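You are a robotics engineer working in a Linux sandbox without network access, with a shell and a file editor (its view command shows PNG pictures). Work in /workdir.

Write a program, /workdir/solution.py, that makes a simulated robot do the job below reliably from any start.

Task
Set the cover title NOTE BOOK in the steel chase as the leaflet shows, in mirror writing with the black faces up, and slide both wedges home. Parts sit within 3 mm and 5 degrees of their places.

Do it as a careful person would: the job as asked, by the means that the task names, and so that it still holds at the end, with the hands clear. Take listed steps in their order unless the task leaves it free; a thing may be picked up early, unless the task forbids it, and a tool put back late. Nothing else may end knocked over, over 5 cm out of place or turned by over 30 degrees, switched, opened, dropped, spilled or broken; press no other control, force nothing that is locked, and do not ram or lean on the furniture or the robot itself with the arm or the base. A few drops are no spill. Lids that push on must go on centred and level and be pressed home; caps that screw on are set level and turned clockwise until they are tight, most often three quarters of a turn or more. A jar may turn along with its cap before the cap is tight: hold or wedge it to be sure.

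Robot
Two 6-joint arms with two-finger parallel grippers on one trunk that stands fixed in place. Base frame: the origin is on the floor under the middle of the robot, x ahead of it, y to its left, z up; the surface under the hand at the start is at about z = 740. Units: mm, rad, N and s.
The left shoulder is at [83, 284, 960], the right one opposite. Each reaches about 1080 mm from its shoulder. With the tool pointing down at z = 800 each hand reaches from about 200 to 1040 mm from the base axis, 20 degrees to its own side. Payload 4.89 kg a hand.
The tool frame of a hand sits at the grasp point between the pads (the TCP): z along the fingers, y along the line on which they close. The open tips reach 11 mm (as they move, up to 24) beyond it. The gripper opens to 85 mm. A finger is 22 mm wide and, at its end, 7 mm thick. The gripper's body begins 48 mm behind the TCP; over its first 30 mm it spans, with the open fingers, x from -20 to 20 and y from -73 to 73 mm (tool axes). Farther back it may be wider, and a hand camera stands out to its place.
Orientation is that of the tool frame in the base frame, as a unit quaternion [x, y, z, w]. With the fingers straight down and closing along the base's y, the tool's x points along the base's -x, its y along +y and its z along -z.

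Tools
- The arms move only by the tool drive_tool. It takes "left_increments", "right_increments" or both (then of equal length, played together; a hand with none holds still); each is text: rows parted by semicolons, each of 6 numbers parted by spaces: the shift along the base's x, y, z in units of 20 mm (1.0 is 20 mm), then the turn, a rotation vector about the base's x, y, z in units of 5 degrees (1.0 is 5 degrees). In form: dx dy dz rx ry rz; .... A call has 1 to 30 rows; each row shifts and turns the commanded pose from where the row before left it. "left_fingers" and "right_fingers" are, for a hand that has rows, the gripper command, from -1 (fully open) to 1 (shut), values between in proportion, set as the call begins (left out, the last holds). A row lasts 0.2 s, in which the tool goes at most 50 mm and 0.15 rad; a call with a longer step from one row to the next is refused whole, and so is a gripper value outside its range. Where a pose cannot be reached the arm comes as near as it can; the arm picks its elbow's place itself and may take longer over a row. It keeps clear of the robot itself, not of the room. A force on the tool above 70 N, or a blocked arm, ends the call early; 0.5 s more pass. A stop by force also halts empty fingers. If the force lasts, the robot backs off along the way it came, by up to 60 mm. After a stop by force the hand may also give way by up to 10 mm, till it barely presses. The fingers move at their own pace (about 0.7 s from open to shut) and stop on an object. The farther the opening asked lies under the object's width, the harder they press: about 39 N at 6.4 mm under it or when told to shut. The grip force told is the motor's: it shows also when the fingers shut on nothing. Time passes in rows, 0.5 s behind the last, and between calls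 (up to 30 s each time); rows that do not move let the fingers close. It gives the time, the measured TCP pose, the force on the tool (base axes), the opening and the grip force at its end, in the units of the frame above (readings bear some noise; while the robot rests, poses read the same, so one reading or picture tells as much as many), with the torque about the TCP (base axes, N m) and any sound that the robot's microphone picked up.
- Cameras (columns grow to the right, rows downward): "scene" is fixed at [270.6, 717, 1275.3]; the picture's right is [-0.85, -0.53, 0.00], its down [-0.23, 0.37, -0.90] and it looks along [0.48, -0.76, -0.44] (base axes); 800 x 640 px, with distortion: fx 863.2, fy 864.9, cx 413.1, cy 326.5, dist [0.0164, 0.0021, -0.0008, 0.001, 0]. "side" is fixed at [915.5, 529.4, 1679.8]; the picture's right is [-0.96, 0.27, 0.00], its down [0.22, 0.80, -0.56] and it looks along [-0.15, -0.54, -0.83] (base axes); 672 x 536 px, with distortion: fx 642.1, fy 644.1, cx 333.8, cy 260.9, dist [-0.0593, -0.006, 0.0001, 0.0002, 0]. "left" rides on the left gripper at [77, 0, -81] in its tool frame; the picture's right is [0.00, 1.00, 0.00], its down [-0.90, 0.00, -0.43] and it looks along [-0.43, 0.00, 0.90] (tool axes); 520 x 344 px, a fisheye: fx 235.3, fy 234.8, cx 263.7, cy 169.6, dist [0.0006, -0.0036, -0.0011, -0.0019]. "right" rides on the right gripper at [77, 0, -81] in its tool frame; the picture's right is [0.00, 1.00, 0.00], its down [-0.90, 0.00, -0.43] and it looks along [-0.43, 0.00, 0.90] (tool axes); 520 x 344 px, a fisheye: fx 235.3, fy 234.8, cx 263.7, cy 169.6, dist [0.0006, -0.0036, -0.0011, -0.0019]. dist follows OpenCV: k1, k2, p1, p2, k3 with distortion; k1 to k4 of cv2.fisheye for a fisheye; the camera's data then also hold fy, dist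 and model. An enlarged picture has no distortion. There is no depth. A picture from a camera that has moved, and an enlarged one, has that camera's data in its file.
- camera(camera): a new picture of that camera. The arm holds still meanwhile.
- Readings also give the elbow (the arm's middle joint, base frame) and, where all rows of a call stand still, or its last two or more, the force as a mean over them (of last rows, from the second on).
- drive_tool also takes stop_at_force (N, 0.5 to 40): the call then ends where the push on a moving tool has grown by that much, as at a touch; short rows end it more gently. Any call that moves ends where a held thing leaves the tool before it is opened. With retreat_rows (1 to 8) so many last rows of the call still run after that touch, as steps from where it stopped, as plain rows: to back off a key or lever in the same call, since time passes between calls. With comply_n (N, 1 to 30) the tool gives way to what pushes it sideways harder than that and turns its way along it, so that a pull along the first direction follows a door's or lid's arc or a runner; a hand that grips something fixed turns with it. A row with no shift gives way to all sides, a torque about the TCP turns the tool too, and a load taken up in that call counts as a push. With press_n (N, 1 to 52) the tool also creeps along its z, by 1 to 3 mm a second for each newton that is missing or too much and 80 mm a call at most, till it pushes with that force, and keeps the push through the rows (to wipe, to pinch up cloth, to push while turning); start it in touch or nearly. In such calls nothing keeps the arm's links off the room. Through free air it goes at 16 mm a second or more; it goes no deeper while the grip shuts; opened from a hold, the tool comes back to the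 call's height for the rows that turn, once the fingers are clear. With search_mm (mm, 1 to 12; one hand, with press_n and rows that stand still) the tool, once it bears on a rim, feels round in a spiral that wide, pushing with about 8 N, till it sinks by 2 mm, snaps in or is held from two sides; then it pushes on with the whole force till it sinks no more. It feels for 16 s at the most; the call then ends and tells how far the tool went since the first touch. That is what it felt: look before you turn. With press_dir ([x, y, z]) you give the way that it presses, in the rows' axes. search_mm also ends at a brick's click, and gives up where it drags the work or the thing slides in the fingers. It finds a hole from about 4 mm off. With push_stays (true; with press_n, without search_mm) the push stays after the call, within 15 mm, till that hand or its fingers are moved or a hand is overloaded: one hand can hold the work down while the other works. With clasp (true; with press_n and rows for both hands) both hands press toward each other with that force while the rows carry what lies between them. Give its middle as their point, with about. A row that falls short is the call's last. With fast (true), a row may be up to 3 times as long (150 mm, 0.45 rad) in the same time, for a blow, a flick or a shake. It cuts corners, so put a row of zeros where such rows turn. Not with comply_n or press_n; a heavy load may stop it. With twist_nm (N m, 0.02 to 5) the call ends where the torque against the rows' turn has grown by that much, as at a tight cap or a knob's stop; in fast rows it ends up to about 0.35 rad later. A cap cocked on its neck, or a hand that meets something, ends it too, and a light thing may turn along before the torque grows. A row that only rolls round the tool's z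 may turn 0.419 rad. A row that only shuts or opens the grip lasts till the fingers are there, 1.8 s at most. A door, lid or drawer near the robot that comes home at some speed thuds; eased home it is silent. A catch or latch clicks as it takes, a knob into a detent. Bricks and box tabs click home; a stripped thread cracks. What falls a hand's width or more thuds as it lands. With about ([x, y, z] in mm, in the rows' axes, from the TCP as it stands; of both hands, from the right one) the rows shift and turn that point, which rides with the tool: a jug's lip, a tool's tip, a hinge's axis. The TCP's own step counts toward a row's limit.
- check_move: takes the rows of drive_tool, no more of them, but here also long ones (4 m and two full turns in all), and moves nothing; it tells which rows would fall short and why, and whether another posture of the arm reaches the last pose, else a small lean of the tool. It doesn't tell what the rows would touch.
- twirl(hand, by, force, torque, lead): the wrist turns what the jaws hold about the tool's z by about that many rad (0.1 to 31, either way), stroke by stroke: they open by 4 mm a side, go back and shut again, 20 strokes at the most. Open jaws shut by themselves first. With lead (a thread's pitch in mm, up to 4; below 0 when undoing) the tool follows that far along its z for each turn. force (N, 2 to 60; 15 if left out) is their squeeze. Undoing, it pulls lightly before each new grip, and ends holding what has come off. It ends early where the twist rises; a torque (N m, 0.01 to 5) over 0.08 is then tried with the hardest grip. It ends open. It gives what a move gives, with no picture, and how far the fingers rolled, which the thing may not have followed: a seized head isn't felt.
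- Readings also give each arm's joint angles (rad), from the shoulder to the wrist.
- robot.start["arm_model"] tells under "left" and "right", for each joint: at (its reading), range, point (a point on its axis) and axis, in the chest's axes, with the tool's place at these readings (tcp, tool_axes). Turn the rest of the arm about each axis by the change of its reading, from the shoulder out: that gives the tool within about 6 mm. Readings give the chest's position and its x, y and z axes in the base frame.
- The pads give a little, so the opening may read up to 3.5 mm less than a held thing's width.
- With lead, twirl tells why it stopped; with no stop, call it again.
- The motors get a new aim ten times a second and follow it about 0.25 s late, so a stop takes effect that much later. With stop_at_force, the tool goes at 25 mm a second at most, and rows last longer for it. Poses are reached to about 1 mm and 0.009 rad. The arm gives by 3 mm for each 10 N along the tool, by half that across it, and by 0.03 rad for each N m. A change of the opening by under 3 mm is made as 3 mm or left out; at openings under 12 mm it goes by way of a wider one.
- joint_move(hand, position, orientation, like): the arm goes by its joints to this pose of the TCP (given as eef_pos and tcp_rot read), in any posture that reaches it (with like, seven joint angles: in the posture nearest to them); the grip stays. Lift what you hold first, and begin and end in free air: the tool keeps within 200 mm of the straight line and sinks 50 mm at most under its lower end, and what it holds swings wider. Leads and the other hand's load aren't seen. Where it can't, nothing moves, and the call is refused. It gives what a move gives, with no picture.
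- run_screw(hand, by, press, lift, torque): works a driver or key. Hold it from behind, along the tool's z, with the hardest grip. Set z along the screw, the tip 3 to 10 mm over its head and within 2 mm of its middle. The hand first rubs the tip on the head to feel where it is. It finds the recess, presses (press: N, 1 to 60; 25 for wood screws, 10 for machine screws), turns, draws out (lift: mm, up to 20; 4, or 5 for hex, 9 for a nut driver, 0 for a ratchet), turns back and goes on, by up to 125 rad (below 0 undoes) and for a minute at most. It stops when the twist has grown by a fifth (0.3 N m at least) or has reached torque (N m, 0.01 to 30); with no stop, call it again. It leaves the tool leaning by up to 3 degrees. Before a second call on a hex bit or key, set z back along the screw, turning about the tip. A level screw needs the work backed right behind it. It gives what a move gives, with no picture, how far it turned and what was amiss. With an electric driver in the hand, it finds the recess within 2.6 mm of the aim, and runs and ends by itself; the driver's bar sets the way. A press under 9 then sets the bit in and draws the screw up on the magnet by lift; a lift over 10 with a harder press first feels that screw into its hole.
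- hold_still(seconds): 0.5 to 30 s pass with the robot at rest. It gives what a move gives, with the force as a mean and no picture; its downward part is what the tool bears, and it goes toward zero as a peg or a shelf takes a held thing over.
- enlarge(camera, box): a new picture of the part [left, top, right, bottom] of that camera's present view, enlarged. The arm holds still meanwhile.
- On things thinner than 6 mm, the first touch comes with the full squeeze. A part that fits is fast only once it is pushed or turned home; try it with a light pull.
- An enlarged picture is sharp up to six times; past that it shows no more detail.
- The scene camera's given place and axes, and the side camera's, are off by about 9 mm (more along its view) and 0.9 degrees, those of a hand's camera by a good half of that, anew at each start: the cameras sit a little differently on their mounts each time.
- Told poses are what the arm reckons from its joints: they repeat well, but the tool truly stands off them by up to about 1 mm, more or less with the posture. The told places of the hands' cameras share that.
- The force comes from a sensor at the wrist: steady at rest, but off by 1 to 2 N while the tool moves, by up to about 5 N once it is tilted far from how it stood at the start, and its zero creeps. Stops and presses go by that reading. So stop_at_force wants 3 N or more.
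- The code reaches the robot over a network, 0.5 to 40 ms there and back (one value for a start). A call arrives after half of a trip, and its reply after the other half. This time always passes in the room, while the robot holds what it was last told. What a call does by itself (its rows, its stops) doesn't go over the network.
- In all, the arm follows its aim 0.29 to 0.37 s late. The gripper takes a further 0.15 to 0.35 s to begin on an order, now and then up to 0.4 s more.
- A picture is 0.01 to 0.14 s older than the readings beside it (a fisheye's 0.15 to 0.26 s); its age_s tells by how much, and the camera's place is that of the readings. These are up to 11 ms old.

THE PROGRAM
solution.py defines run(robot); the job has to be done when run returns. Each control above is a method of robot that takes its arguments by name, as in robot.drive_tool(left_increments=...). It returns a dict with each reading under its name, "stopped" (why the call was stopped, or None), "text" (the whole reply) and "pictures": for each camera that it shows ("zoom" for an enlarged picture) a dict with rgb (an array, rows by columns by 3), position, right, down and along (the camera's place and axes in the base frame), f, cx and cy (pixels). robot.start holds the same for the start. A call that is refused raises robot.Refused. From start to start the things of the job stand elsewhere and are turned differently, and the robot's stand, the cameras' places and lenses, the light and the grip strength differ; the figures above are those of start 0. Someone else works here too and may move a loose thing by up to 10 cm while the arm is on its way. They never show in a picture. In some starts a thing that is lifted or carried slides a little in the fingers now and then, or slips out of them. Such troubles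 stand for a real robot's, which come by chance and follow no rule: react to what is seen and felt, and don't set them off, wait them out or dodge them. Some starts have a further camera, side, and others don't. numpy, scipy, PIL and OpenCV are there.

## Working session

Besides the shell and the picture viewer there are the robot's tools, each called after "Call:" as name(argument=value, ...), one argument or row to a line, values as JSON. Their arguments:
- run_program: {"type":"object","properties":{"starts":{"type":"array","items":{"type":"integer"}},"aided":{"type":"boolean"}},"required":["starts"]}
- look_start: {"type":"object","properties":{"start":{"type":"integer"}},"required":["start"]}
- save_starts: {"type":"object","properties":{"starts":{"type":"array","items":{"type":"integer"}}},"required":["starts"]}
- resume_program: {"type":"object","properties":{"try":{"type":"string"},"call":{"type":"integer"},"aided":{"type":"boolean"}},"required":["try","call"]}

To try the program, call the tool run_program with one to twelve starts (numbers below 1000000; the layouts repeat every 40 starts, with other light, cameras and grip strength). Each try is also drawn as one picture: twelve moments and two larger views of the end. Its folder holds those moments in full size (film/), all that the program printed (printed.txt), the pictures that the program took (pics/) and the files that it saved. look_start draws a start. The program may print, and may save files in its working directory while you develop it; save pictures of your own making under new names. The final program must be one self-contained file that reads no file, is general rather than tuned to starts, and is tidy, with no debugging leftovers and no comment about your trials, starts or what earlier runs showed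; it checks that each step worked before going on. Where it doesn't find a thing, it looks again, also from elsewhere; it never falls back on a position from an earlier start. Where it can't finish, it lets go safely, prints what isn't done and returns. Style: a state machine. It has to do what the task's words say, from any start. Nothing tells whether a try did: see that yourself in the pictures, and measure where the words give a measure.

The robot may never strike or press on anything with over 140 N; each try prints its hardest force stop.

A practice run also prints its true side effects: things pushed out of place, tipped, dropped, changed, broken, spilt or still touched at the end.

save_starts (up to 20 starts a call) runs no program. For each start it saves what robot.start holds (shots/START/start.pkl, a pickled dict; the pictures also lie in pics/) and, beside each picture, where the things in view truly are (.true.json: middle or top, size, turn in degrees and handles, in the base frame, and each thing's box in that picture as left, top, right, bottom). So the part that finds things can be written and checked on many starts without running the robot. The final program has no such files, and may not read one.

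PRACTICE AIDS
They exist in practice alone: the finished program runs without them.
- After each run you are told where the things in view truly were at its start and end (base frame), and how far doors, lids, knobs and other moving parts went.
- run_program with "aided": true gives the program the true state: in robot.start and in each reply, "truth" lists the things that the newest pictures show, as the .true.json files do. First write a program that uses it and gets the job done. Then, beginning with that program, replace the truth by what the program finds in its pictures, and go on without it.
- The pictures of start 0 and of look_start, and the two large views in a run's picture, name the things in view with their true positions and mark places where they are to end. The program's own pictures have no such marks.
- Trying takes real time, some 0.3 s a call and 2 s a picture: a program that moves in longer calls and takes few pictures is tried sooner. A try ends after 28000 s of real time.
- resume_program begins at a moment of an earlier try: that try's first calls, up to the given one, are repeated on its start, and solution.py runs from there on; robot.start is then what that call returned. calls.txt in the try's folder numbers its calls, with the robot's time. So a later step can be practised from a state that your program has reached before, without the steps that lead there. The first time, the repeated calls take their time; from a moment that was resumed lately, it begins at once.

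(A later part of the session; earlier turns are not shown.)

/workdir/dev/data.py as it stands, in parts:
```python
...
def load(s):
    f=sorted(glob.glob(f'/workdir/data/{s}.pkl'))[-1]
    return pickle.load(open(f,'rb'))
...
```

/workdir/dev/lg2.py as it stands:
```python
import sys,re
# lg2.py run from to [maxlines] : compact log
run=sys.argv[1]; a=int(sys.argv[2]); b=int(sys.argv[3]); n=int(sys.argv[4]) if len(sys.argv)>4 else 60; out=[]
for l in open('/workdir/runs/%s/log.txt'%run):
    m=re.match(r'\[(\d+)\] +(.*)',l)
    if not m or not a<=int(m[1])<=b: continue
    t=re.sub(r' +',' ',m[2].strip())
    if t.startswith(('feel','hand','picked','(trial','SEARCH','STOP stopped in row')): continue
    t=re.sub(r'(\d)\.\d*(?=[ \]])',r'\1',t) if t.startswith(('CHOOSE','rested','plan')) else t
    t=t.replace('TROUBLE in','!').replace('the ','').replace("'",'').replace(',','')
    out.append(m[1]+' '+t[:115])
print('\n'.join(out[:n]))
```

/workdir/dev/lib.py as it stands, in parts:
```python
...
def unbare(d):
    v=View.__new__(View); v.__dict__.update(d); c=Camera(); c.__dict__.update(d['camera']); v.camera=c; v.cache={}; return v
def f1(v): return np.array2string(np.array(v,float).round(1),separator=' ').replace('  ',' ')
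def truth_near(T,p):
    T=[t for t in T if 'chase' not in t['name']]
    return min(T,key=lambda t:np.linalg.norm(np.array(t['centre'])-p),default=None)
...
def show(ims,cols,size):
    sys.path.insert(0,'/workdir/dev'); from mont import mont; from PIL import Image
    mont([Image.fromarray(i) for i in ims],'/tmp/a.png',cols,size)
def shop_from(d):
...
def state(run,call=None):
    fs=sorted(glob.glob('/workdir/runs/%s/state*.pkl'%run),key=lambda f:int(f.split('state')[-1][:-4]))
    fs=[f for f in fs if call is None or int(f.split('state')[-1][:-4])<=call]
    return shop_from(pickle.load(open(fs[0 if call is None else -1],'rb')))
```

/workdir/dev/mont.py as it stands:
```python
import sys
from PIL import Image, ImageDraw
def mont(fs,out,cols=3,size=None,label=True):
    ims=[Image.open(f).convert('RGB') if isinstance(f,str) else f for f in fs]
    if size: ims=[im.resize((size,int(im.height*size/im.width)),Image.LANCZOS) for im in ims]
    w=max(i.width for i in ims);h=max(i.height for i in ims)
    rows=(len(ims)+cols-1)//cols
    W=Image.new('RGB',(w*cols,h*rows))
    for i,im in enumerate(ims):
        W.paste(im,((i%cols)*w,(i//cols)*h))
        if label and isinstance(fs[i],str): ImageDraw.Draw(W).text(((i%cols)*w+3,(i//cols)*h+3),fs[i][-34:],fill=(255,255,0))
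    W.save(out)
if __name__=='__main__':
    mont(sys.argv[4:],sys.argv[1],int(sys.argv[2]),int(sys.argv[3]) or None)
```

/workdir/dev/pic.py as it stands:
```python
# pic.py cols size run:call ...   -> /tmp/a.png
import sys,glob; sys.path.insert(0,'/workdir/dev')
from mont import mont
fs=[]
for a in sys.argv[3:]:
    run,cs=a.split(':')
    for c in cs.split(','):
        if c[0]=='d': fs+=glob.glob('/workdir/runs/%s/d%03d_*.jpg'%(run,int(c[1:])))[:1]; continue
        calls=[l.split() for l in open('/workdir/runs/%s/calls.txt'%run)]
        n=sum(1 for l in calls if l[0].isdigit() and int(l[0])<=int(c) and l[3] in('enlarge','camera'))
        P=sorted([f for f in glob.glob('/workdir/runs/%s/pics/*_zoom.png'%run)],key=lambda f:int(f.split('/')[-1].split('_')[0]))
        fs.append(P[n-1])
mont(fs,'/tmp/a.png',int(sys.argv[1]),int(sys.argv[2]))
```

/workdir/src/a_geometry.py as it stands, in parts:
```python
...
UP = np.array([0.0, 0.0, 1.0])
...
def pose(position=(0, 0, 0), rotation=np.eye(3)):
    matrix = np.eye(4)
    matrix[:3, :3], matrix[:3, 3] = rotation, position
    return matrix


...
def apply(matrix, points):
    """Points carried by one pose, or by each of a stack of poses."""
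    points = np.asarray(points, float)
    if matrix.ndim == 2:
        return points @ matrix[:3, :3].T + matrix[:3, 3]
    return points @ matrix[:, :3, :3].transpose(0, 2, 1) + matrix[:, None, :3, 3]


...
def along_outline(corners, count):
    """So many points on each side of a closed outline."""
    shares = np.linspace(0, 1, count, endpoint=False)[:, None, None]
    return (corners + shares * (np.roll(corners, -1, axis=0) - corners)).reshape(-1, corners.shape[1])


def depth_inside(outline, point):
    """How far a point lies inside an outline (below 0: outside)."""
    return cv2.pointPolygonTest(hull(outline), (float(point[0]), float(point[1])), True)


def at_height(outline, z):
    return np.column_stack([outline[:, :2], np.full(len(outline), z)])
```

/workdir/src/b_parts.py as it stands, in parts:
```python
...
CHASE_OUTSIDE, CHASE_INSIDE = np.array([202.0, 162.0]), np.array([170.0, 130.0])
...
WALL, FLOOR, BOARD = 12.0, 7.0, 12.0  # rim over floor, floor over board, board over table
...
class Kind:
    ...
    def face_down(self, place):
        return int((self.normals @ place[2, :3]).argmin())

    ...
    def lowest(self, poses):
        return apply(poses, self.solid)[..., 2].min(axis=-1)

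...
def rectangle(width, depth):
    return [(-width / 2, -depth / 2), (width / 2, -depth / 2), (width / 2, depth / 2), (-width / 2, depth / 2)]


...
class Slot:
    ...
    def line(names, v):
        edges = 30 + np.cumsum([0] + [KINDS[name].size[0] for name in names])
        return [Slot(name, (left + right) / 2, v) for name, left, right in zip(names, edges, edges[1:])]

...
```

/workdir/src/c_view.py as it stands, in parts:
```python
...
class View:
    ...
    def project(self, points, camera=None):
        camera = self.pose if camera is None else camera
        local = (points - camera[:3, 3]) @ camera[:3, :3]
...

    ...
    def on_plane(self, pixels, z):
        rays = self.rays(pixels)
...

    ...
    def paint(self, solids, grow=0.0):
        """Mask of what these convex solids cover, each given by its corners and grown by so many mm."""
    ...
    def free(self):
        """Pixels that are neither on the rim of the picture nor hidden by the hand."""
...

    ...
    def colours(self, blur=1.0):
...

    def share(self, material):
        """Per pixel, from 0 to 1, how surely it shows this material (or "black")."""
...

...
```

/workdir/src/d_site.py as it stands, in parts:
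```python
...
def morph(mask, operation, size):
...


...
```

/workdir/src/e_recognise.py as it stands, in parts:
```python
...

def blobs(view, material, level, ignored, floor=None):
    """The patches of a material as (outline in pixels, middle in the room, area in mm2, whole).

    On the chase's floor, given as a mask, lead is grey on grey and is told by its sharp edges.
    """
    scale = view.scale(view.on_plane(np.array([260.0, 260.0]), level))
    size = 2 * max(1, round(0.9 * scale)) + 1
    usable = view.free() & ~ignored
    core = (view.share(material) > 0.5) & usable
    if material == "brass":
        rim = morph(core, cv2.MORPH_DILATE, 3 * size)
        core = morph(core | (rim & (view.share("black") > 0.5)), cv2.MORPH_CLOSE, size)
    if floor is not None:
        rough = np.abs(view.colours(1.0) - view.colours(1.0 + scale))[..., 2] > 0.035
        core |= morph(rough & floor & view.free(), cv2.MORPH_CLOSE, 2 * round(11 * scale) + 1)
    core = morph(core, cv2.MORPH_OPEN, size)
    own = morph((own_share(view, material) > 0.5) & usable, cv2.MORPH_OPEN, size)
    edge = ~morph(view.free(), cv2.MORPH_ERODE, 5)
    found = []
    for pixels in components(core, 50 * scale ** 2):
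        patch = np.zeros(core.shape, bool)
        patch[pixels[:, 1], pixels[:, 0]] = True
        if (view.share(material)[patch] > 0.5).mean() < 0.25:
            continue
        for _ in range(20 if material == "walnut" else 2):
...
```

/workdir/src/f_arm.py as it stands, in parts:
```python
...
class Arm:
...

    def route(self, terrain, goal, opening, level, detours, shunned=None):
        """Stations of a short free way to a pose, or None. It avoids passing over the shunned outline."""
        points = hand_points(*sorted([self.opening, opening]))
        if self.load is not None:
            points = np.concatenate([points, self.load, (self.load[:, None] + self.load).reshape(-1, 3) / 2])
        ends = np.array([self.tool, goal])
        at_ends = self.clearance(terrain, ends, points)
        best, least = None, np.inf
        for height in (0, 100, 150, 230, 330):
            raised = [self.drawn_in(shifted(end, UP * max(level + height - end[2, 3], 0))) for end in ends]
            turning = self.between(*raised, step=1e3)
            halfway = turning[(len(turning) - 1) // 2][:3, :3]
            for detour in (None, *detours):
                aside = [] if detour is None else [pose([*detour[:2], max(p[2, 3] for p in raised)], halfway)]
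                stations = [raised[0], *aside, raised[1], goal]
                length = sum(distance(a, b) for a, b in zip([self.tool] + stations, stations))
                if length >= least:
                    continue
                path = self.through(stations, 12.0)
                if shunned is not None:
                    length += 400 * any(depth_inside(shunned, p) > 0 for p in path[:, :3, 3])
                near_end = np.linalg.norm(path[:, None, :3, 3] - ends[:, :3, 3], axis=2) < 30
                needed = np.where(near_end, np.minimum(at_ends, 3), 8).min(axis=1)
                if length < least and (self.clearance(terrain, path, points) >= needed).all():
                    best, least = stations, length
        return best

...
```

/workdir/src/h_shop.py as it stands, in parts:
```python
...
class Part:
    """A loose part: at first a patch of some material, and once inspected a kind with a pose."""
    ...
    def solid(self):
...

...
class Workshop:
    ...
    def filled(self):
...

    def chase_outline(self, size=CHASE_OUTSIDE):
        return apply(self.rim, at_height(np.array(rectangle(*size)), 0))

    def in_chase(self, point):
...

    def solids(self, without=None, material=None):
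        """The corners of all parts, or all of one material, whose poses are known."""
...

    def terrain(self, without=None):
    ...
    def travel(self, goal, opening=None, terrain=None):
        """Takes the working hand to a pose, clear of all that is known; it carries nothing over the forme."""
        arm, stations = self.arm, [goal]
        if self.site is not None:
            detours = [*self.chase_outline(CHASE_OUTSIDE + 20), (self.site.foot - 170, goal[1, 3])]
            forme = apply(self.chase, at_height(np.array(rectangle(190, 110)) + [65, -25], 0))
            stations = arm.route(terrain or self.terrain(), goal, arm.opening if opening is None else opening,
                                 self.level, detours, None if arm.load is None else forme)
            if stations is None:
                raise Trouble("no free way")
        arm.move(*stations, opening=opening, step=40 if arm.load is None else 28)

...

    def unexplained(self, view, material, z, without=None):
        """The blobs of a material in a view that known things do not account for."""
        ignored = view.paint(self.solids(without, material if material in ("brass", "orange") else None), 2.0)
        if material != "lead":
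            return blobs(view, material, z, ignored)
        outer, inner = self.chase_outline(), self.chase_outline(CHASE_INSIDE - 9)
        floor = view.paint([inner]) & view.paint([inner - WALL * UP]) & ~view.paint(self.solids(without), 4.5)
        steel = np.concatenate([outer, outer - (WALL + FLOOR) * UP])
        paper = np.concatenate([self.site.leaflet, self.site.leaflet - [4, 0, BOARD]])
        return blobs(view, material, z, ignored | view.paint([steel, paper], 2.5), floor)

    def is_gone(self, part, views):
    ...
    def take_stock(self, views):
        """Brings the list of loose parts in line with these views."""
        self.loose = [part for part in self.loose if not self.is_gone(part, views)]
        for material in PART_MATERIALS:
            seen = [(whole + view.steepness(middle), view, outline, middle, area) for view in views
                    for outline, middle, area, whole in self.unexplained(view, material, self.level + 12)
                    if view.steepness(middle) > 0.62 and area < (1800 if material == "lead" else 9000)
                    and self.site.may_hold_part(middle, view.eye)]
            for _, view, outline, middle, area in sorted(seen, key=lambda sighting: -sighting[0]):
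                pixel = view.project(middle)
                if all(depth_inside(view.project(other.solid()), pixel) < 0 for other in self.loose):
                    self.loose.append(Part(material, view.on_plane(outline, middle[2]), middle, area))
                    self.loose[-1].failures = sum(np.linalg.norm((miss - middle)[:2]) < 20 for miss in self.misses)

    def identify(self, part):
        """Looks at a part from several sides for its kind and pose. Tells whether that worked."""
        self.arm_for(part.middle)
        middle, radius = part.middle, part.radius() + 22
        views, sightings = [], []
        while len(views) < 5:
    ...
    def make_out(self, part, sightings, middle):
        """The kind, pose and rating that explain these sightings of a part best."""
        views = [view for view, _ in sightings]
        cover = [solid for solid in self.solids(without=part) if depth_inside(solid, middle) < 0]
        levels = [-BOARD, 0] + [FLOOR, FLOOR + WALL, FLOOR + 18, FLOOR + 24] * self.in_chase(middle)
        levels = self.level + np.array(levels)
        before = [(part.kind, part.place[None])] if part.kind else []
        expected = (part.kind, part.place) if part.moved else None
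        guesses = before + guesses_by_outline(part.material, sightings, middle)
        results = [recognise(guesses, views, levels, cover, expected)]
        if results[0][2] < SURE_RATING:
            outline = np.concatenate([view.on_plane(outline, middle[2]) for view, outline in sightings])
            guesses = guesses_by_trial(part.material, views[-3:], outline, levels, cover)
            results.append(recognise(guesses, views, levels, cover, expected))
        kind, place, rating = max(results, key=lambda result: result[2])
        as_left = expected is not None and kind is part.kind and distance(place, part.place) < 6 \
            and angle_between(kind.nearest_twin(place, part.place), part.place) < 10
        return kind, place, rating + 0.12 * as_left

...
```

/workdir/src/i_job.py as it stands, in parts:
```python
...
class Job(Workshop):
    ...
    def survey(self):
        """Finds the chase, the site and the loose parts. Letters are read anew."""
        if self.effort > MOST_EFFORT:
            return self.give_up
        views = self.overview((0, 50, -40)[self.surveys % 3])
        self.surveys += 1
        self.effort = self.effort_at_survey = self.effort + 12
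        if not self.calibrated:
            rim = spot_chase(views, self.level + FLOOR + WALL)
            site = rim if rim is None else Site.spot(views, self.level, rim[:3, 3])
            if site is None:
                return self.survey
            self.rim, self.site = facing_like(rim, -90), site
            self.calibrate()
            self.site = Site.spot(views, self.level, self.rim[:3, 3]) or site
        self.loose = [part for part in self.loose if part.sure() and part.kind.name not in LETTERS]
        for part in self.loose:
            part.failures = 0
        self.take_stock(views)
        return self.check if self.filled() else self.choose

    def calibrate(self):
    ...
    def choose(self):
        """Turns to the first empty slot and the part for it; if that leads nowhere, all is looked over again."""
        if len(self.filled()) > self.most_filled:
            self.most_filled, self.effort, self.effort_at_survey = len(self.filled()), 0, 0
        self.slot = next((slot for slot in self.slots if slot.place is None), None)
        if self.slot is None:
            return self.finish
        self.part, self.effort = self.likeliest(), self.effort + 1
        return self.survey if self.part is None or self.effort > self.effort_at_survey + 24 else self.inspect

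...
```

View /tmp/a.png

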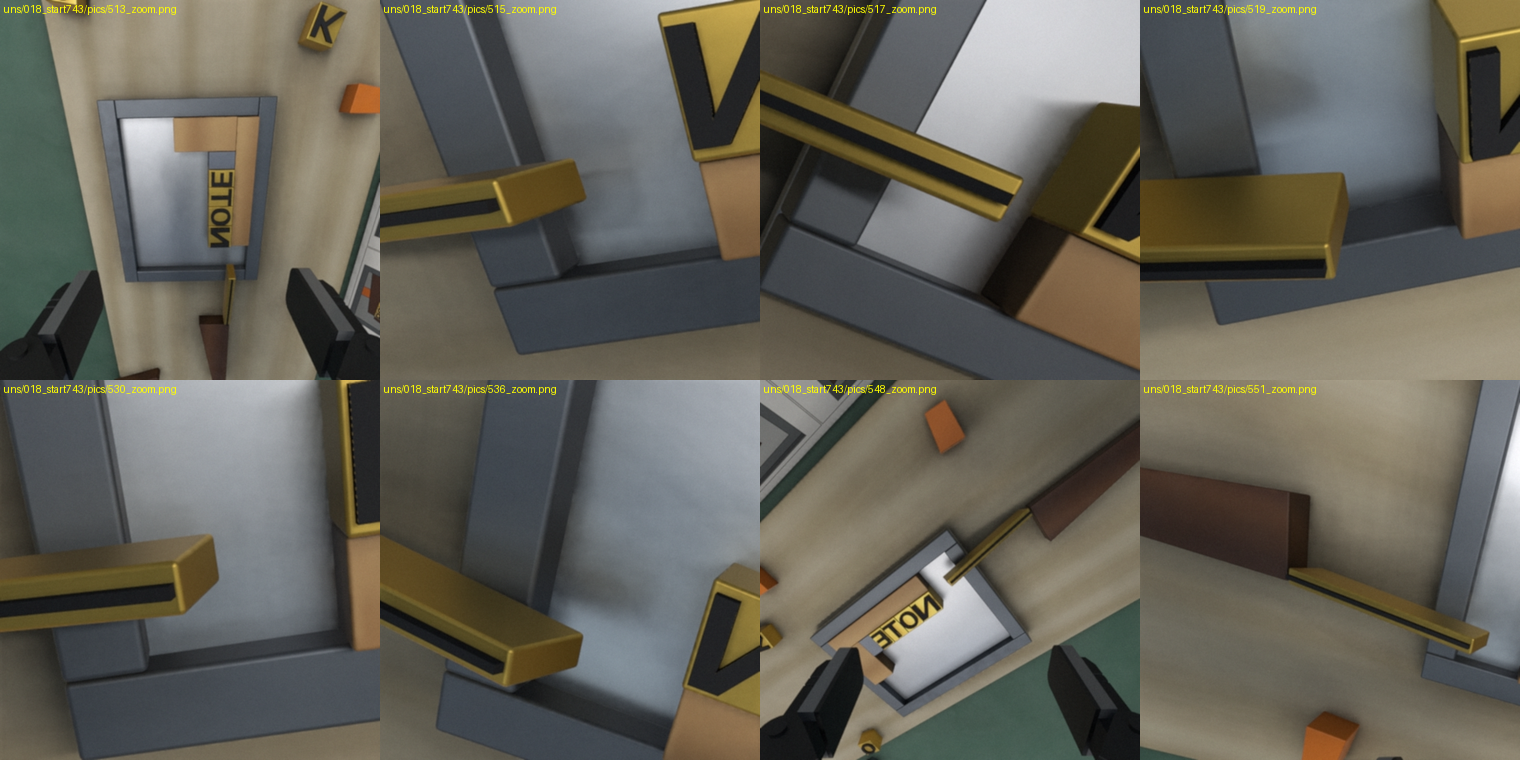

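```bash
cd /workdir; export OMP_NUM_THREADS=1 OPENBLAS_NUM_THREADS=1; cp -r src /tmp/src_before_stress; cp -r src dev/src_018; cat dev/sub.py; python3 dev/lg2.py 018_start618 150 290 70; ls runs/018_start618/*rec.pkl | head -30 | xargs -n1 basename | tr '\n' ' '; ls runs/018_start702/*rec.pkl | tail -30 | xargs -n1 basename | tr '\n' ' '
```

```text
def sub(p,a,b):
    p='/workdir/'+p; s=open(p).read(); assert s.count(a)==1,(p,s.count(a),a); open(p,'w').write(s.replace(a,b))
150 rec 2 l E r0.86 [639. 156.4 763.4] yaw 48 face 1 tilt 0 low 752.9 | T e d[1. 0.4 0.9] yaw-0.3 tilt 0
151 plan right face None merit 2 w 18 open 32 lean 0 tip [ 0 -4 -5]
158 INJECTED E
158 ! carry : part slipped out of fingers
163 stock +[(br 649 -109 694) (br 627 -98 276) (le 634 -125 138)]
163 CHOOSE 3 E [ 649 -109 764] e 7
167 rec 2 r B r0.65 [ 648.8 -118.5 789.1] yaw -78 face 2 tilt 97 low 771.9 | T e d[ 5.4 -2.9 -0.1] yaw-2.8 tilt 3
169 rec 3 r T r0.63 [ 652.2 -117.1 773.4] yaw 128 face 4 tilt 119 low 752.9 | T spacer d[-11.5 5.8 4.7] yaw+38.4 tilt 0
171 rec 4 r E r0.51 [ 642.2 -114.2 786.9] yaw -178 face 5 tilt 90 low 777.9 | T e d[-0.2 3.2 -2.1] yaw+76.7 tilt 3
173 rec 5 r T r0.59 [ 644.8 -120.1 785.3] yaw -38 face 2 tilt 120 low 766.8 | T e d[ 2.1 -5.2 -4.4] yaw+36.6 tilt 3
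173 stock +[(br 606 -120 90) (le 588 -111 945)] -[(br 627 -98 276) (le 634 -125 138)]
173 CHOOSE 3 E [ 588 -111 764] e 8
179 stock -[(br 606 -120 90)]
179 CHOOSE 3 E [ 644 -120 785] e 9
183 rec 2 r E r0.69 [630.9 -95.8 773.9] yaw -104 face 5 tilt 109 low 759.9 | T block d[-16.1 2.8 5.4] yaw-14.1 tilt 0
185 rec 3 r E r0.67 [ 642. -114.8 789.6] yaw -75 face 1 tilt 4 low 777.9 | T e d[-0.1 1.1 2.1] yaw+0.2 tilt 3
187 rec 4 r T r0.61 [631.8 -95.5 777.1] yaw -82 face 5 tilt 120 low 759.9 | T block d[-14.6 3.3 8.3] yaw+7.6 tilt 0
187 stock +[(or 645 -114 108) (br 630 -126 843) (br 657 -98 1193)]
187 CHOOSE 3 E [ 630 -126 764] e 10
191 rec 2 r T r0.64 [ 646.1 -114.5 794.7] yaw -80 face 2 tilt 94 low 777.9 | T e d[2.7 1.2 5.6] yaw-5.0 tilt 3
193 rec 3 r T r0.63 [ 654.1 -117.3 771.9] yaw 128 face 4 tilt 119 low 752.9 | T spacer d[-9.9 5.8 3.2] yaw+38.2 tilt 0
195 rec 4 r T r0.63 [ 654.5 -119. 772. ] yaw 120 face 4 tilt 122 low 752.9 | T spacer d[-9.5 4.3 3.2] yaw+30.3 tilt 0
195 stock +[(br 616 -125 531) (br 673 -96 441)] -[(or 645 -114 108) (br 657 -98 1193)]
195 CHOOSE 3 E [ 616 -125 764] e 11
201 stock +[(br 646 -103 280)] -[(T 631 -95 525) (br 673 -96 441)]
201 CHOOSE 3 E [ 646 -103 764] e 12
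211 rec 2 r T r0.63 [ 636.6 -108.6 786.1] yaw 6 face 5 tilt 64 low 771.9 | T e d[-6.8 7. -2.2] yaw+80.8 tilt 3
211 stock +[(le 621 -123 123) (le 652 -148 826)]
211 CHOOSE 3 E [ 652 -148 764] e 13
225 stock +[(br 660 -106 105)] -[(T 654 -118 420)]
225 CHOOSE 3 E [ 660 -107 764] e 14
233 rec 2 r O r0.64 [ 643.4 -107.9 796. ] yaw 124 face 5 tilt 62 low 777.9 | T e d[1.2 6.8 7.7] yaw+18.9 tilt 3
233 stock +[(le 635 -127 288)]
233 CHOOSE 3 E [ 636 -108 786] e 15
239 stock +[(br 648 -113 607)] -[(T 636 -108 525) (O 643 -107 525)]
239 CHOOSE 3 E [ 648 -113 764] e 16
243 rec 2 r E r0.68 [ 642.3 -115.8 788.4] yaw -76 face 1 tilt 0 low 777.9 | T e d[0.3 0.2 0.9] yaw-0.8 tilt 3
245 rec 3 r B r0.63 [ 640.1 -104.9 750.3] yaw 179 face 3 tilt 90 low 740.9 | T block d[ -6.4 -6.3 -17.7] yaw+89.2 tilt 
247 rec 4 r E r0.64 [ 639.5 -106.5 795.4] yaw -156 face 4 tilt 101 low 777.9 | T e d[-2. 8.1 6.1] yaw-80.5 tilt 3
247 stock +[(or 641 -106 110) (le 603 -113 1445)]
247 plan right face 1 merit 1 w 18 open 32 lean 61 tip [ 0 -7 3]
253 ! pick : fingers did not close on part
258 stock +[(br 649 -118 119)] -[(or 641 -106 110)]
258 CHOOSE 3 E [ 639 -106 795] e 19
262 rec 2 r T r0.62 [ 642.4 -119.3 777.5] yaw -162 face 4 tilt 105 low 759.9 | T e d[ -0. -3.6 -11.9] yaw+81.3 tilt 3
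264 rec 3 r T r0.62 [ 648.2 -116.3 770.4] yaw -2 face 2 tilt 107 low 752.9 | T spacer d[-14.8 6.3 2. ] yaw+88.2 tilt 0
266 rec 4 r E r0.62 [ 637.9 -107.9 796.4] yaw -139 face 4 tilt 111 low 777.9 | T e d[-4.3 7.9 6.9] yaw-75.9 tilt 3
266 stock +[(br 637 -112 481) (br 651 -129 107)] -[(le 621 -123 123) (br 649 -118 119)]
266 CHOOSE 3 E [ 637 -112 764] e 20
272 stock -[(br 651 -129 107)]
272 CHOOSE 3 E [ 637 -107 796] e 21
276 rec 2 r T r0.63 [ 642.1 -120.7 776.4] yaw 21 face 2 tilt 101 low 759.9 | T e d[ -0.4 -5.1 -12.9] yaw+84.5 tilt 3
278 rec 3 r T r0.63 [ 648.7 -117.3 770.3] yaw -5 face 2 tilt 107 low 752.9 | T spacer d[-14.3 5.3 1.8] yaw+85.4 tilt 0
280 rec 4 r E r0.62 [ 636.4 -108. 796.9] yaw -138 face 4 tilt 113 low 777.9 | T e d[-5.9 7.8 7.3] yaw-75.2 tilt 3
280 stock +[(br 636 -111 531) (br 651 -129 97)]
280 plan right face 1 merit 1 w 18 open 32 lean 57 tip [ 0 -4 3]
285 ! pick : fingers did not close on part
290 stock +[(br 621 -177 544)] -[(E 636 -108 378) (br 636 -111 531) (br 651 -129 97)]
290 CHOOSE 3 E [ 621 -177 764] e 24
052_rec.pkl 075_rec.pkl 099_rec.pkl 1004_rec.pkl 1016_rec.pkl 1028_rec.pkl 1040_rec.pkl 1052_rec.pkl 1064_rec.pkl 1076_rec.pkl 1088_rec.pkl 112_rec.pkl 135_rec.pkl 139_rec.pkl 141_rec.pkl 145_rec.pkl 150_rec.pkl 167_rec.pkl 169_rec.pkl 171_rec.pkl 173_rec.pkl 183_rec.pkl 185_rec.pkl 187_rec.pkl 191_rec.pkl 193_rec.pkl 195_rec.pkl 211_rec.pkl 233_rec.pkl 243_rec.pkl 850_rec.pkl 852_rec.pkl 860_rec.pkl 862_rec.pkl 864_rec.pkl 866_rec.pkl 874_rec.pkl 876_rec.pkl 878_rec.pkl 880_rec.pkl 888_rec.pkl 901_rec.pkl 923_rec.pkl 925_rec.pkl 937_rec.pkl 939_rec.pkl 941_rec.pkl 951_rec.pkl 953_rec.pkl 955_rec.pkl 957_rec.pkl 965_rec.pkl 967_rec.pkl 969_rec.pkl 973_rec.pkl 975_rec.pkl 977_rec.pkl 995_rec.pkl 997_rec.pkl 999_rec.pkl 
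```

```bash
cd /workdir; python3 dev/lg2.py 018_start577 0 2000 400 | grep -n -A22 "INJECTED spacer" | head -60; grep -h "mid\|NOT at" runs/018_start702/log.txt | head -5; python3 dev/lg2.py 018_start702 805 840 30
```

```text
21:117 INJECTED spacer
22-117 ! carry : part slipped out of fingers
23-122 CHOOSE 2 spacer [664 126 764] e 5
24-126 rec 2 r spacer r0.93 [662.3 128.4 762.4] yaw 21 face 0 tilt 180 low 752.9 | T spacer d[-0.7 -0.6 1.4] yaw+0.1 tilt 
25-126 plan right face None merit 2 w 25 open 39 lean 0 tip [-5 0 5]
26-143 push spacer v 1
27-145 at block r0.78 [-0.2 -0. ] 0.0deg | T block d[-0.5 0.1 0.9] yaw+0.4 tilt 0
28-145 at spacer r0.97 [-0. 0.2] 0.0deg | T spacer d[-0.1 0.5 1.4] yaw+0.4 tilt 0
29-145 CHOOSE 3 E [567 -73 764] e 1
30-149 rec 2 r O r0.92 [565.2 -74. 763.4] yaw 169 face 1 tilt 0 low 752.9 | T o d[-0.8 0. 0.9] yaw+0.4 tilt 0
31-149 CHOOSE 3 E [563 3 764] e 2
32-153 rec 2 r N r0.81 [562.4 2.9 763.4] yaw -112 face 1 tilt 0 low 752.9 | T n d[-0.6 -0.1 0.9] yaw+0.2 tilt 0
33-153 CHOOSE 3 E [743 126 764] e 3
34-158 rec 2 l T r0.91 [742.5 125.1 763.4] yaw -58 face 1 tilt 0 low 752.9 | T t d[-0.5 -0.9 0.9] yaw+0.6 tilt 0
35-158 CHOOSE 3 E [809 134 764] e 4
36-162 rec 2 l E r0.82 [810. 134.5 763.4] yaw 150 face 1 tilt 0 low 752.9 | T e d[ 0. -0.5 0.9] yaw+0.8 tilt 0
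37-163 plan right face 1 merit 2 w 18 open 32 lean 15 tip [ 0 -2 -0]
38-171 rested [644 74 763]
39-171 CHOOSE 3 E [644 74 763] e 5
40-175 rec 2 r E r0.93 [643.4 73.7 763.4] yaw -90 face 1 tilt 0 low 752.9 | T e d[-0.6 -0.3 0.9] yaw-0.2 tilt 0
41-175 plan right face None merit 2 w 25 open 39 lean 0 tip [ 5 0 -5]
42-182 INJECTED E
43-182 ! carry : part slipped out of fingers
[917]    NOT at T r0.50 [-0.4 0.6] 0.0deg | T t d[0.4 1.1 1.3] yaw+0.3 tilt 0
[917]    NOT at O r0.67 [-0.  0.4] 0.0deg | T o d[0.6 0.8 1.3] yaw+0.3 tilt 0
[917]    NOT at rule r0.70 [-0.4 0.5] 0.0deg | T rule d[-0.1 0.5 1.3] yaw+0.3 tilt 0
[919]    NOT at T r0.68 [-0.4 0.6] 0.0deg | T t d[0.5 1.1 1.3] yaw+0.2 tilt 0
[919]    NOT at O r0.56 [-0.  0.4] 0.0deg | T o d[0.7 0.8 1.3] yaw+0.2 tilt 0
809 ! carry : row 1 steps farther than a row can; nothing moved
814 stock +[(or 758 -111 1144)]
814 CHOOSE 15 wedge [ 758 -111 765] e 4
818 rec 2 r wedge r0.53 [ 768.3 -113.6 740.5] yaw -111 face 5 tilt 114 low 720.4
820 rec 3 r wedge r0.49 [ 750.9 -117.2 794.3] yaw -78 face 0 tilt 180 low 784.3
822 rec 4 r wedge r0.49 [ 750.6 -116. 794.3] yaw -78 face 0 tilt 180 low 784.3
824 rec 5 r wedge r0.49 [ 750.5 -117.2 794.3] yaw -78 face 0 tilt 180 low 784.3
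828 stock +[(or 758 -118 1065) (or 736 -110 1293)]
828 CHOOSE 15 wedge [ 736 -110 765] e 5
832 rec 2 r wedge r0.47 [ 734.7 -123. 763.3] yaw 179 face 1 tilt 0 low 753.3
834 rec 3 r wedge r0.47 [ 756.1 -115.6 771.5] yaw 79 face 0 tilt 150 low 753.3
836 rec 4 r wedge r0.49 [ 749.9 -116.8 794.3] yaw -82 face 0 tilt 180 low 784.3
838 rec 5 r wedge r0.47 [ 745.8 -109.4 778.4] yaw 110 face 5 tilt 75 low 760.3
```

```bash
cd /workdir; export OMP_NUM_THREADS=1 OPENBLAS_NUM_THREADS=1; cat > /tmp/ed.py <<'E'
import sys; sys.path.insert(0,'/workdir/dev'); from sub import sub
# route
sub('src/f_arm.py','''    def route(self, terrain, goal, opening, level, detours, shunned=None):
        """Stations of a short free way to a pose, or None. It avoids passing over the shunned outline."""
''','''    def route(self, terrain, goal, opening, level, detours, shunned):
        """Stations of a short free way to a pose, or None. A load is kept from over the shunned points."""
''')
sub('src/f_arm.py','''            for detour in (None, *detours):
                aside = [] if detour is None else [pose([*detour[:2], max(p[2, 3] for p in raised)], halfway)]
''','''            for detour in ([], *detours):
                aside = [pose([*point[:2], max(p[2, 3] for p in raised)], halfway) for point in detour]
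''')
sub('src/f_arm.py','''                if shunned is not None:
                    length += 400 * any(depth_inside(shunned, p) > 0 for p in path[:, :3, 3])
''','''                if self.load is not None and len(shunned):
                    loads = apply(path, self.load.mean(axis=0, keepdims=True))
                    gaps = np.linalg.norm((loads - shunned)[..., :2], axis=2).min(axis=1)
                    length += 6 * np.maximum(24 - gaps, 0).sum()
''')
sub('src/h_shop.py','''            detours = [*self.chase_outline(CHASE_OUTSIDE + 20), (self.site.foot - 170, goal[1, 3])]
            forme = apply(self.chase, at_height(np.array(rectangle(190, 110)) + [65, -25], 0))
            stations = arm.route(terrain or self.terrain(), goal, arm.opening if opening is None else opening,
                                 self.level, detours, None if arm.load is None else forme)
''','''            corners = self.chase_outline(CHASE_OUTSIDE + 20)
            detours = [*corners[:, None], corners[[3, 0]], corners[[2, 1]], [(self.site.foot - 170, goal[1, 3])]]
            forme = [point for slot in self.filled() for point in along_outline(self.top_of(slot), 10)]
            stations = arm.route(terrain or self.terrain(), goal, arm.opening if opening is None else opening,
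                                 self.level, detours, np.array(forme))
''')
sub('src/h_shop.py','''    def chase_outline(self, size=CHASE_OUTSIDE):
''','''    def next_slot(self):
        return next((slot for slot in self.slots if slot.place is None), None)

    def top_of(self, slot):
        return apply(self.chase @ slot.place, slot.kind.solid[:4])

    def chase_outline(self, size=CHASE_OUTSIDE):
''')
sub('src/i_job.py','self.slot = next((slot for slot in self.slots if slot.place is None), None)','self.slot = self.next_slot()')
# blobs in the chase
sub('src/e_recognise.py','''def blobs(view, material, level, ignored, floor=None):
    """The patches of a material as (outline in pixels, middle in the room, area in mm2, whole).

    On the chase's floor, given as a mask, lead is grey on grey and is told by its sharp edges.
    """
''','''def blobs(view, material, level, ignored, granted):
    """The patches of a material as (outline in pixels, middle in the room, area in mm2, whole).

    ignored and granted are masks of pixels that do not count, and that count in any case.
    """
''')
sub('src/e_recognise.py','''    if floor is not None:
        rough = np.abs(view.colours(1.0) - view.colours(1.0 + scale))[..., 2] > 0.035
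        core |= morph(rough & floor & view.free(), cv2.MORPH_CLOSE, 2 * round(11 * scale) + 1)
    core = morph(core, cv2.MORPH_OPEN, size)
''','''    core = morph(core | granted, cv2.MORPH_OPEN, size)
''')
sub('src/h_shop.py','''    def unexplained(self, view, material, z, without=None):
        """The blobs of a material in a view that known things do not account for."""
        ignored = view.paint(self.solids(without, material if material in ("brass", "orange") else None), 2.0)
        if material != "lead":
            return blobs(view, material, z, ignored)
        outer, inner = self.chase_outline(), self.chase_outline(CHASE_INSIDE - 9)
        floor = view.paint([inner]) & view.paint([inner - WALL * UP]) & ~view.paint(self.solids(without), 4.5)
        steel = np.concatenate([outer, outer - (WALL + FLOOR) * UP])
        paper = np.concatenate([self.site.leaflet, self.site.leaflet - [4, 0, BOARD]])
        return blobs(view, material, z, ignored | view.paint([steel, paper], 2.5), floor)
''','''    def fallen_in(self, view, material, without):
        """Mask of where a part that has fallen into the chase shows: on top of the forme, or on the floor.

        There lead is grey on grey, and is told by its sharp edges.
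        """
        scale = view.scale(self.rim[:3, 3])
        tops = view.paint([self.top_of(slot) for slot in self.filled() if slot.kind.material not in (material, "lead")])
        mask = morph(tops & (view.share(material) > 0.5), cv2.MORPH_OPEN, 2 * round(5 * scale) + 1)
        if material == "lead":
            inner = self.chase_outline(CHASE_INSIDE - 9)
            floor = view.paint([inner]) & view.paint([inner - WALL * UP]) & ~view.paint(self.solids(without), 4.5)
            rough = np.abs(view.colours(1.0) - view.colours(1.0 + scale))[..., 2] > 0.035
            mask |= morph(rough & floor & view.free(), cv2.MORPH_CLOSE, 2 * round(11 * scale) + 1)
        return mask & view.free()

    def unexplained(self, view, material, z, without=None):
        """The blobs of a material in a view that known things do not account for."""
        ignored = view.paint(self.solids(without, material if material in ("brass", "orange") else None), 2.0)
        if material == "lead":
            steel = np.concatenate([self.chase_outline(), self.chase_outline() - (WALL + FLOOR) * UP])
            paper = np.concatenate([self.site.leaflet, self.site.leaflet - [4, 0, BOARD]])
            ignored |= view.paint([steel, paper], 2.5)
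        wanted = without is not None or material in [slot.kind.material for slot in self.slots if slot.place is None][:1]
        return blobs(view, material, z, ignored, wanted and self.fallen_in(view, material, without))
''')
sub('src/h_shop.py','''                pixel = view.project(middle)
                if all(depth_inside(view.project(other.solid()), pixel) < 0 for other in self.loose):
                    self.loose.append(Part(material, view.on_plane(outline, middle[2]), middle, area))
                    self.loose[-1].failures = sum(np.linalg.norm((miss - middle)[:2]) < 20 for miss in self.misses)
''','''                pixel = view.project(middle)
                perched = view.on_plane(pixel, self.level + FLOOR + 32)
                if any(depth_inside(self.top_of(slot), perched) > 0 for slot in self.filled()):
                    middle = perched
                part = Part(material, view.on_plane(outline, middle[2]), middle, area)
                part.failures = sum(np.linalg.norm((miss - middle)[:2]) < 20 for miss in self.misses)
                new = all(depth_inside(view.project(other.solid()), pixel) < 0 for other in self.loose)
                if new and (part.failures < 3 or not self.in_chase(middle)):
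                    self.loose.append(part)
''')
sub('src/h_shop.py','''        cover = [solid for solid in self.solids(without=part) if depth_inside(solid, middle) < 0]
''','''        cover = [solid for solid in self.solids(without=part)
                 if depth_inside(solid, middle) < 0 and solid[:, 2].max() > middle[2] - 3]
''')
sub('src/i_job.py','''        for part in self.loose:
            part.failures = 0
        self.take_stock(views)
''','''        for part in self.loose:
            part.failures = 0
        self.misses = []
        self.take_stock(views)
''')
E
python3 /tmp/ed.py; cat > dev/t_top.py <<'E'
exec(open('/workdir/dev/lib.py').read())
run=sys.argv[1]; ims=[]
for c in sys.argv[2].split(','):
    mat,S,snap,idx,T,middle=pickle.load(open('/workdir/runs/%s/%03d_rec.pkl'%(run,int(c)),'rb'))
    w=shop_from(snap); part=w.loose[idx]; S=[(unbare(v),o) for v,o in S]
    k,P,r=w.make_out(part,S,middle); t=truth_near(T,P[:3,3])
    print(c,len(S),f1(middle),k.name,'%.2f'%r,f1(P[:3,3]),'face',k.face_down(P),'low %.1f'%k.lowest(P),t and (t['name'],t['centre'],t['tilt']))
    for v,o in S[-2:]:
        img=np.clip(v.rgb*1.2,0,255).astype(np.uint8); cc=v.project(apply(P,k.corners))
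        cv2.polylines(img,[o.astype(np.int32)],True,(0,255,0),1)
        for i,j in k.edges: cv2.line(img,tuple(cc[i].astype(int)),tuple(cc[j].astype(int)),(255,0,0),1)
        ims.append(img)
show(ims,6,260)
E
python3 dev/t_top.py 018_start702 818,820,822,824; python3 dev/t_top.py 018_start618 167,169,171,183,185,191,243,262,266
```

```text
818 2 [ 751.2 -116.8 794. ] wedge 0.85 [ 749.9 -116.  794.3] face 1 low 784.3 ('brass line rule', [747.0, -115.0, 771.0], 0)
820 3 [ 750.9 -117.  795.3] wedge 0.82 [ 750.2 -116.9 794.3] face 1 low 784.3 ('brass line rule', [747.0, -115.0, 771.0], 0)
822 4 [ 750.3 -116.6 795.5] wedge 0.82 [ 750.1 -116.  794.3] face 1 low 784.3 ('brass line rule', [747.0, -115.0, 771.0], 0)
824 5 [ 750.6 -116.9 796.4] wedge 0.83 [ 750.2 -116.  794.3] face 1 low 784.3 ('brass line rule', [747.0, -115.0, 771.0], 0)
167 2 [ 645.6 -118.9 781.6] K 0.59 [628.7 -98.2 774.6] face 2 low 759.9 ('short beech block', [647.0, -100.0, 768.0], 0)
169 3 [ 644.7 -116.6 783.7] B 0.66 [664.8 -98.9 773.4] face 2 low 752.9 ('short beech block', [647.0, -100.0, 768.0], 0)
171 4 [ 642.8 -117.4 787.4] O 0.65 [664.6 -99.9 774.2] face 2 low 752.9 ('short beech block', [647.0, -100.0, 768.0], 0)
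183 2 [ 642.4 -114.  791.3] E 0.77 [ 642. -114.6 789.3] face 1 low 777.9 ('brass letter e', [642.0, -116.0, 789.0], 3)
185 3 [ 642.3 -114.2 790.5] E 0.74 [ 642. -114.9 789.5] face 1 low 777.9 ('brass letter e', [642.0, -116.0, 789.0], 3)
191 2 [ 644.4 -117.4 786.1] K 0.56 [657.5 -84.4 759.3] face 4 low 740.9 ('short beech block', [647.0, -100.0, 768.0], 0)
243 2 [ 642.2 -114.1 791.9] E 0.71 [ 642.4 -115.7 788.4] face 1 low 777.9 ('brass letter e', [642.0, -116.0, 789.0], 3)
262 2 [ 642.5 -114.8 794.7] E 0.79 [ 642.9 -116.5 788.4] face 1 low 777.9 ('brass letter e', [643.0, -117.0, 789.0], 3)
266 4 [ 642.4 -115.4 792.7] E 0.76 [ 643.1 -116.1 789.3] face 1 low 777.9 ('brass letter e', [643.0, -117.0, 789.0], 3)
```

View /tmp/a.png

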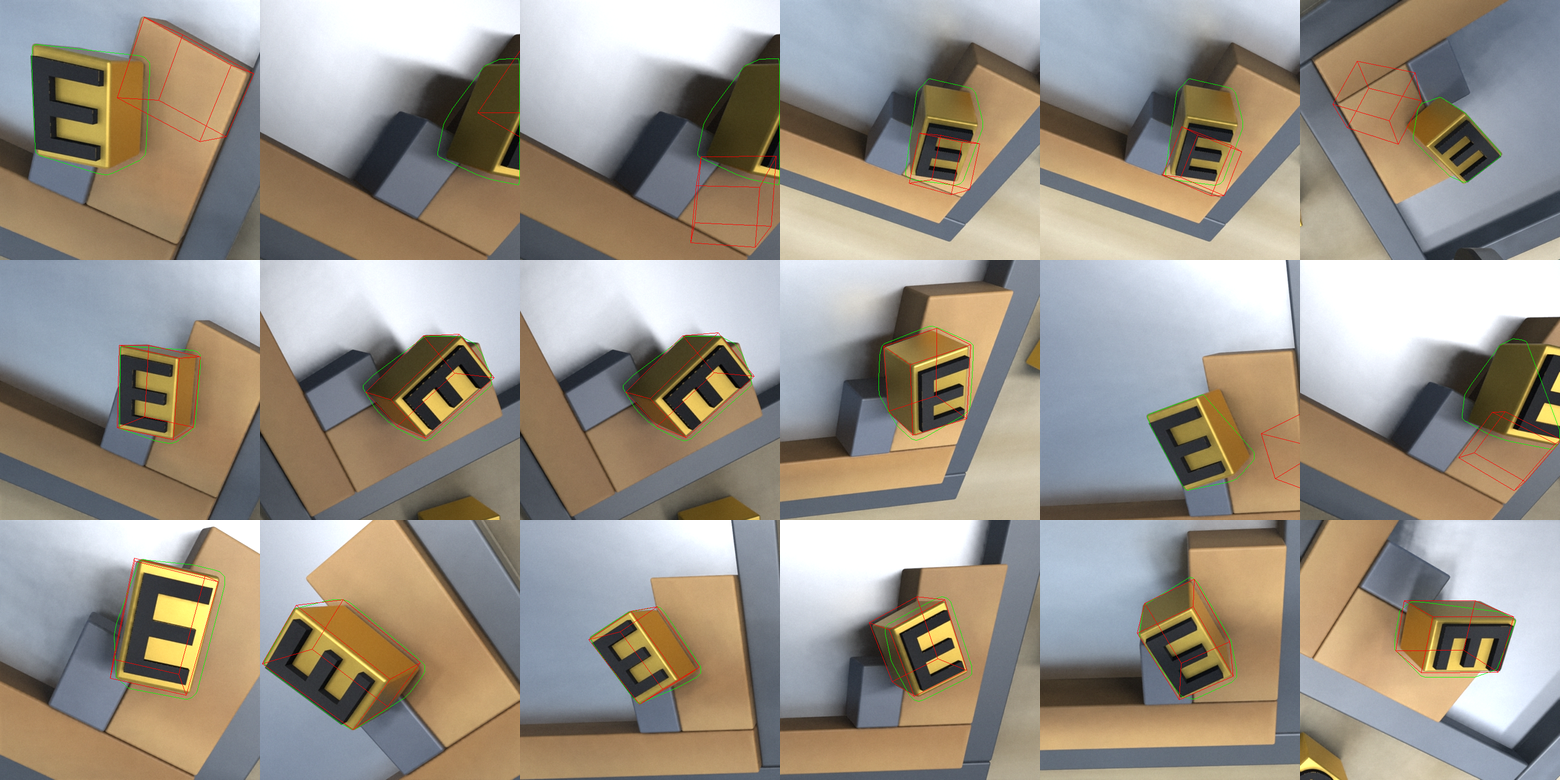

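```bash
cd /workdir; export OMP_NUM_THREADS=1 OPENBLAS_NUM_THREADS=1; python3 dev/lg2.py 018_start535 0 2000 400 | grep -n -m1 -B8 -A26 "met something" | cut -c1-130
```

```text
173-631 CHOOSE 8 spacer [464 15 750] e 1
174-635 rec 2 r spacer r1.06 [464.9 16.4 750.9] yaw 180 face 0 tilt 180 low 741.4 | T spacer d[0.9 0.4 1.9] yaw-0.2 tilt 0
175-635 plan right face None merit 2 w 17 open 31 lean 0 tip [0 7 5]
176-641 ! carry : row 1 steps farther than a row can; nothing moved
177-646 stock +[(le 471 -109 322)]
178-646 CHOOSE 8 spacer [ 471 -109 765] e 4
179-650 rec 2 r spacer r0.95 [ 471.7 -109.3 753.9] yaw 73 face 4 tilt 90 low 741.4 | T spacer d[ 0.7 -0.3 0.9] yaw-0.1 tilt
180-650 plan right face 1 merit 1 w 17 open 31 lean 60 tip [ 0 -2 0 ]
181:653 ! pick : fingers met something on way to part
182-658 CHOOSE 8 spacer [ 471 -109 753] e 7
183-662 rec 2 r spacer r0.98 [ 471.9 -109.4 753.9] yaw 73 face 2 tilt 90 low 741.4 | T spacer d[ 0.9 -0.4 0.9] yaw+0.2 tilt
184-662 stock +[(wa 488 -143 239)]
185-662 plan right face 0 merit 1 w 17 open 31 lean 60 tip [ 0 2 -1]
186-666 ! pick : fingers met something on way to part
187-671 CHOOSE 8 spacer [ 471 -109 753] e 10
188-675 rec 2 r spacer r0.94 [ 472. -109.3 753.9] yaw 73 face 4 tilt 90 low 741.4 | T spacer d[ 1. -0.3 0.9] yaw+0.2 tilt 9
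189-675 plan right face 1 merit 1 w 17 open 31 lean 60 tip [ 0 -2 0 ]
190-678 ! pick : fingers met something on way to part
191-683 CHOOSE 8 spacer [ 472 -109 753] e 13
192-687 rec 2 r spacer r0.96 [ 471.9 -109.5 753.9] yaw 73 face 2 tilt 90 low 741.4 | T spacer d[ 0.9 -0.5 0.9] yaw+0.4 tilt
193-687 plan right face 0 merit 1 w 17 open 31 lean 60 tip [ 0 2 -1]
194-691 ! pick : fingers met something on way to part
195-696 CHOOSE 8 spacer [ 471 -109 753] e 16
196-700 rec 2 r spacer r0.95 [ 471.8 -108.9 753.9] yaw 73 face 4 tilt 90 low 741.4 | T spacer d[0.8 0.1 0.9] yaw+0.1 tilt 9
197-700 plan right face 1 merit 1 w 17 open 31 lean 60 tip [ 0 -2 0 ]
198-703 ! pick : fingers met something on way to part
199-708 CHOOSE 8 spacer None e 19
200-726 stock +[(or 808 44 1056) (or 837 -88 1093) (br 700 207 702) (br 714 16 543) (br 815 -240 676) (br 813 202 717) (br 
201-726 SURVEY [ 561. -591. 883. 251.] level 753.4 11
202-728 CHOOSE 8 spacer [ 471 -108 753] e 32
203-732 rec 2 r spacer r0.93 [ 471.7 -109.1 753.9] yaw -107 face 2 tilt 90 low 741.4 | T spacer d[ 0.7 -0.1 0.9] yaw+0.3 ti
204-732 plan right face 1 merit 1 w 17 open 31 lean 60 tip [0 2 0 ]
205-735 ! pick : fingers met something on way to part
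206-740 CHOOSE 8 spacer [ 471 -109 753] e 35
207-744 rec 2 r spacer r0.92 [ 471.7 -109.6 753.9] yaw -107 face 2 tilt 90 low 741.4 | T spacer d[ 0.7 -0.6 0.9] yaw+0.5 tiException ignored on flushing sys.stdout:
BrokenPipeError: [Errno 32] Broken pipe
```

```bash
cd /workdir; export OMP_NUM_THREADS=1 OPENBLAS_NUM_THREADS=1; cat > /tmp/t1.py <<'E'
exec(open('/workdir/dev/lib.py').read())
for c in (646,728):
  w=state('018_start535',c)
  for p in w.loose:
    if np.linalg.norm(p.middle[:2]-[471,-109])<150: print(c,p.material,p.kind and p.kind.name,f1(p.middle),int(p.area),p.failures,f1(p.outline.min(0)),f1(p.outline.max(0)))
E
python3 /tmp/t1.py; grep -n "STOP" runs/018_start535/log.txt | tail -3; python3 dev/pic.py 3 400 018_start535:644,646,658;  ls runs/018_start535/film | head -20
```

```text
646 walnut None [ 531.4 -157.1 765.4] 1053 0 [ 490.9 -180.  765.4] [ 562.1 -134.5 765.4]
646 walnut None [ 536.2 -173.6 765.4] 888 0 [ 510.5 -192.  765.4] [ 561.4 -147.8 765.4]
646 lead None [ 471.9 -109.6 765.4] 322 0 [ 461.1 -120.  765.4] [482.8 -99.5 765.4]
728 lead spacer [ 471.8 -108.9 753.9] 323 0 [ 460.2 -119.8 741.4] [483.3 -98.1 766.4]
728 walnut None [ 516.6 -169.  765.4] 1332 0 [ 481.2 -193.6 765.4] [ 549.8 -143.7 765.4]
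82:[194]    STOP stopped in row 14 (right hand): the held thing left the tool; the commanded pose is now the measured one
151:[333]    STOP stopped in row 5 (right hand): the held thing left the tool; the commanded pose is now the measured one
209:[441]    STOP stopped in row 5 (right hand): the held thing left the tool; the commanded pose is now the measured one
00_0s.png
01_53s.png
02_103s.png
03_167s.png
04_263s.png
05_415s.png
06_678s.png
07_840s.png
08_1043s.png
09_1297s.png
10_1599s.png
11_1960s.png
```

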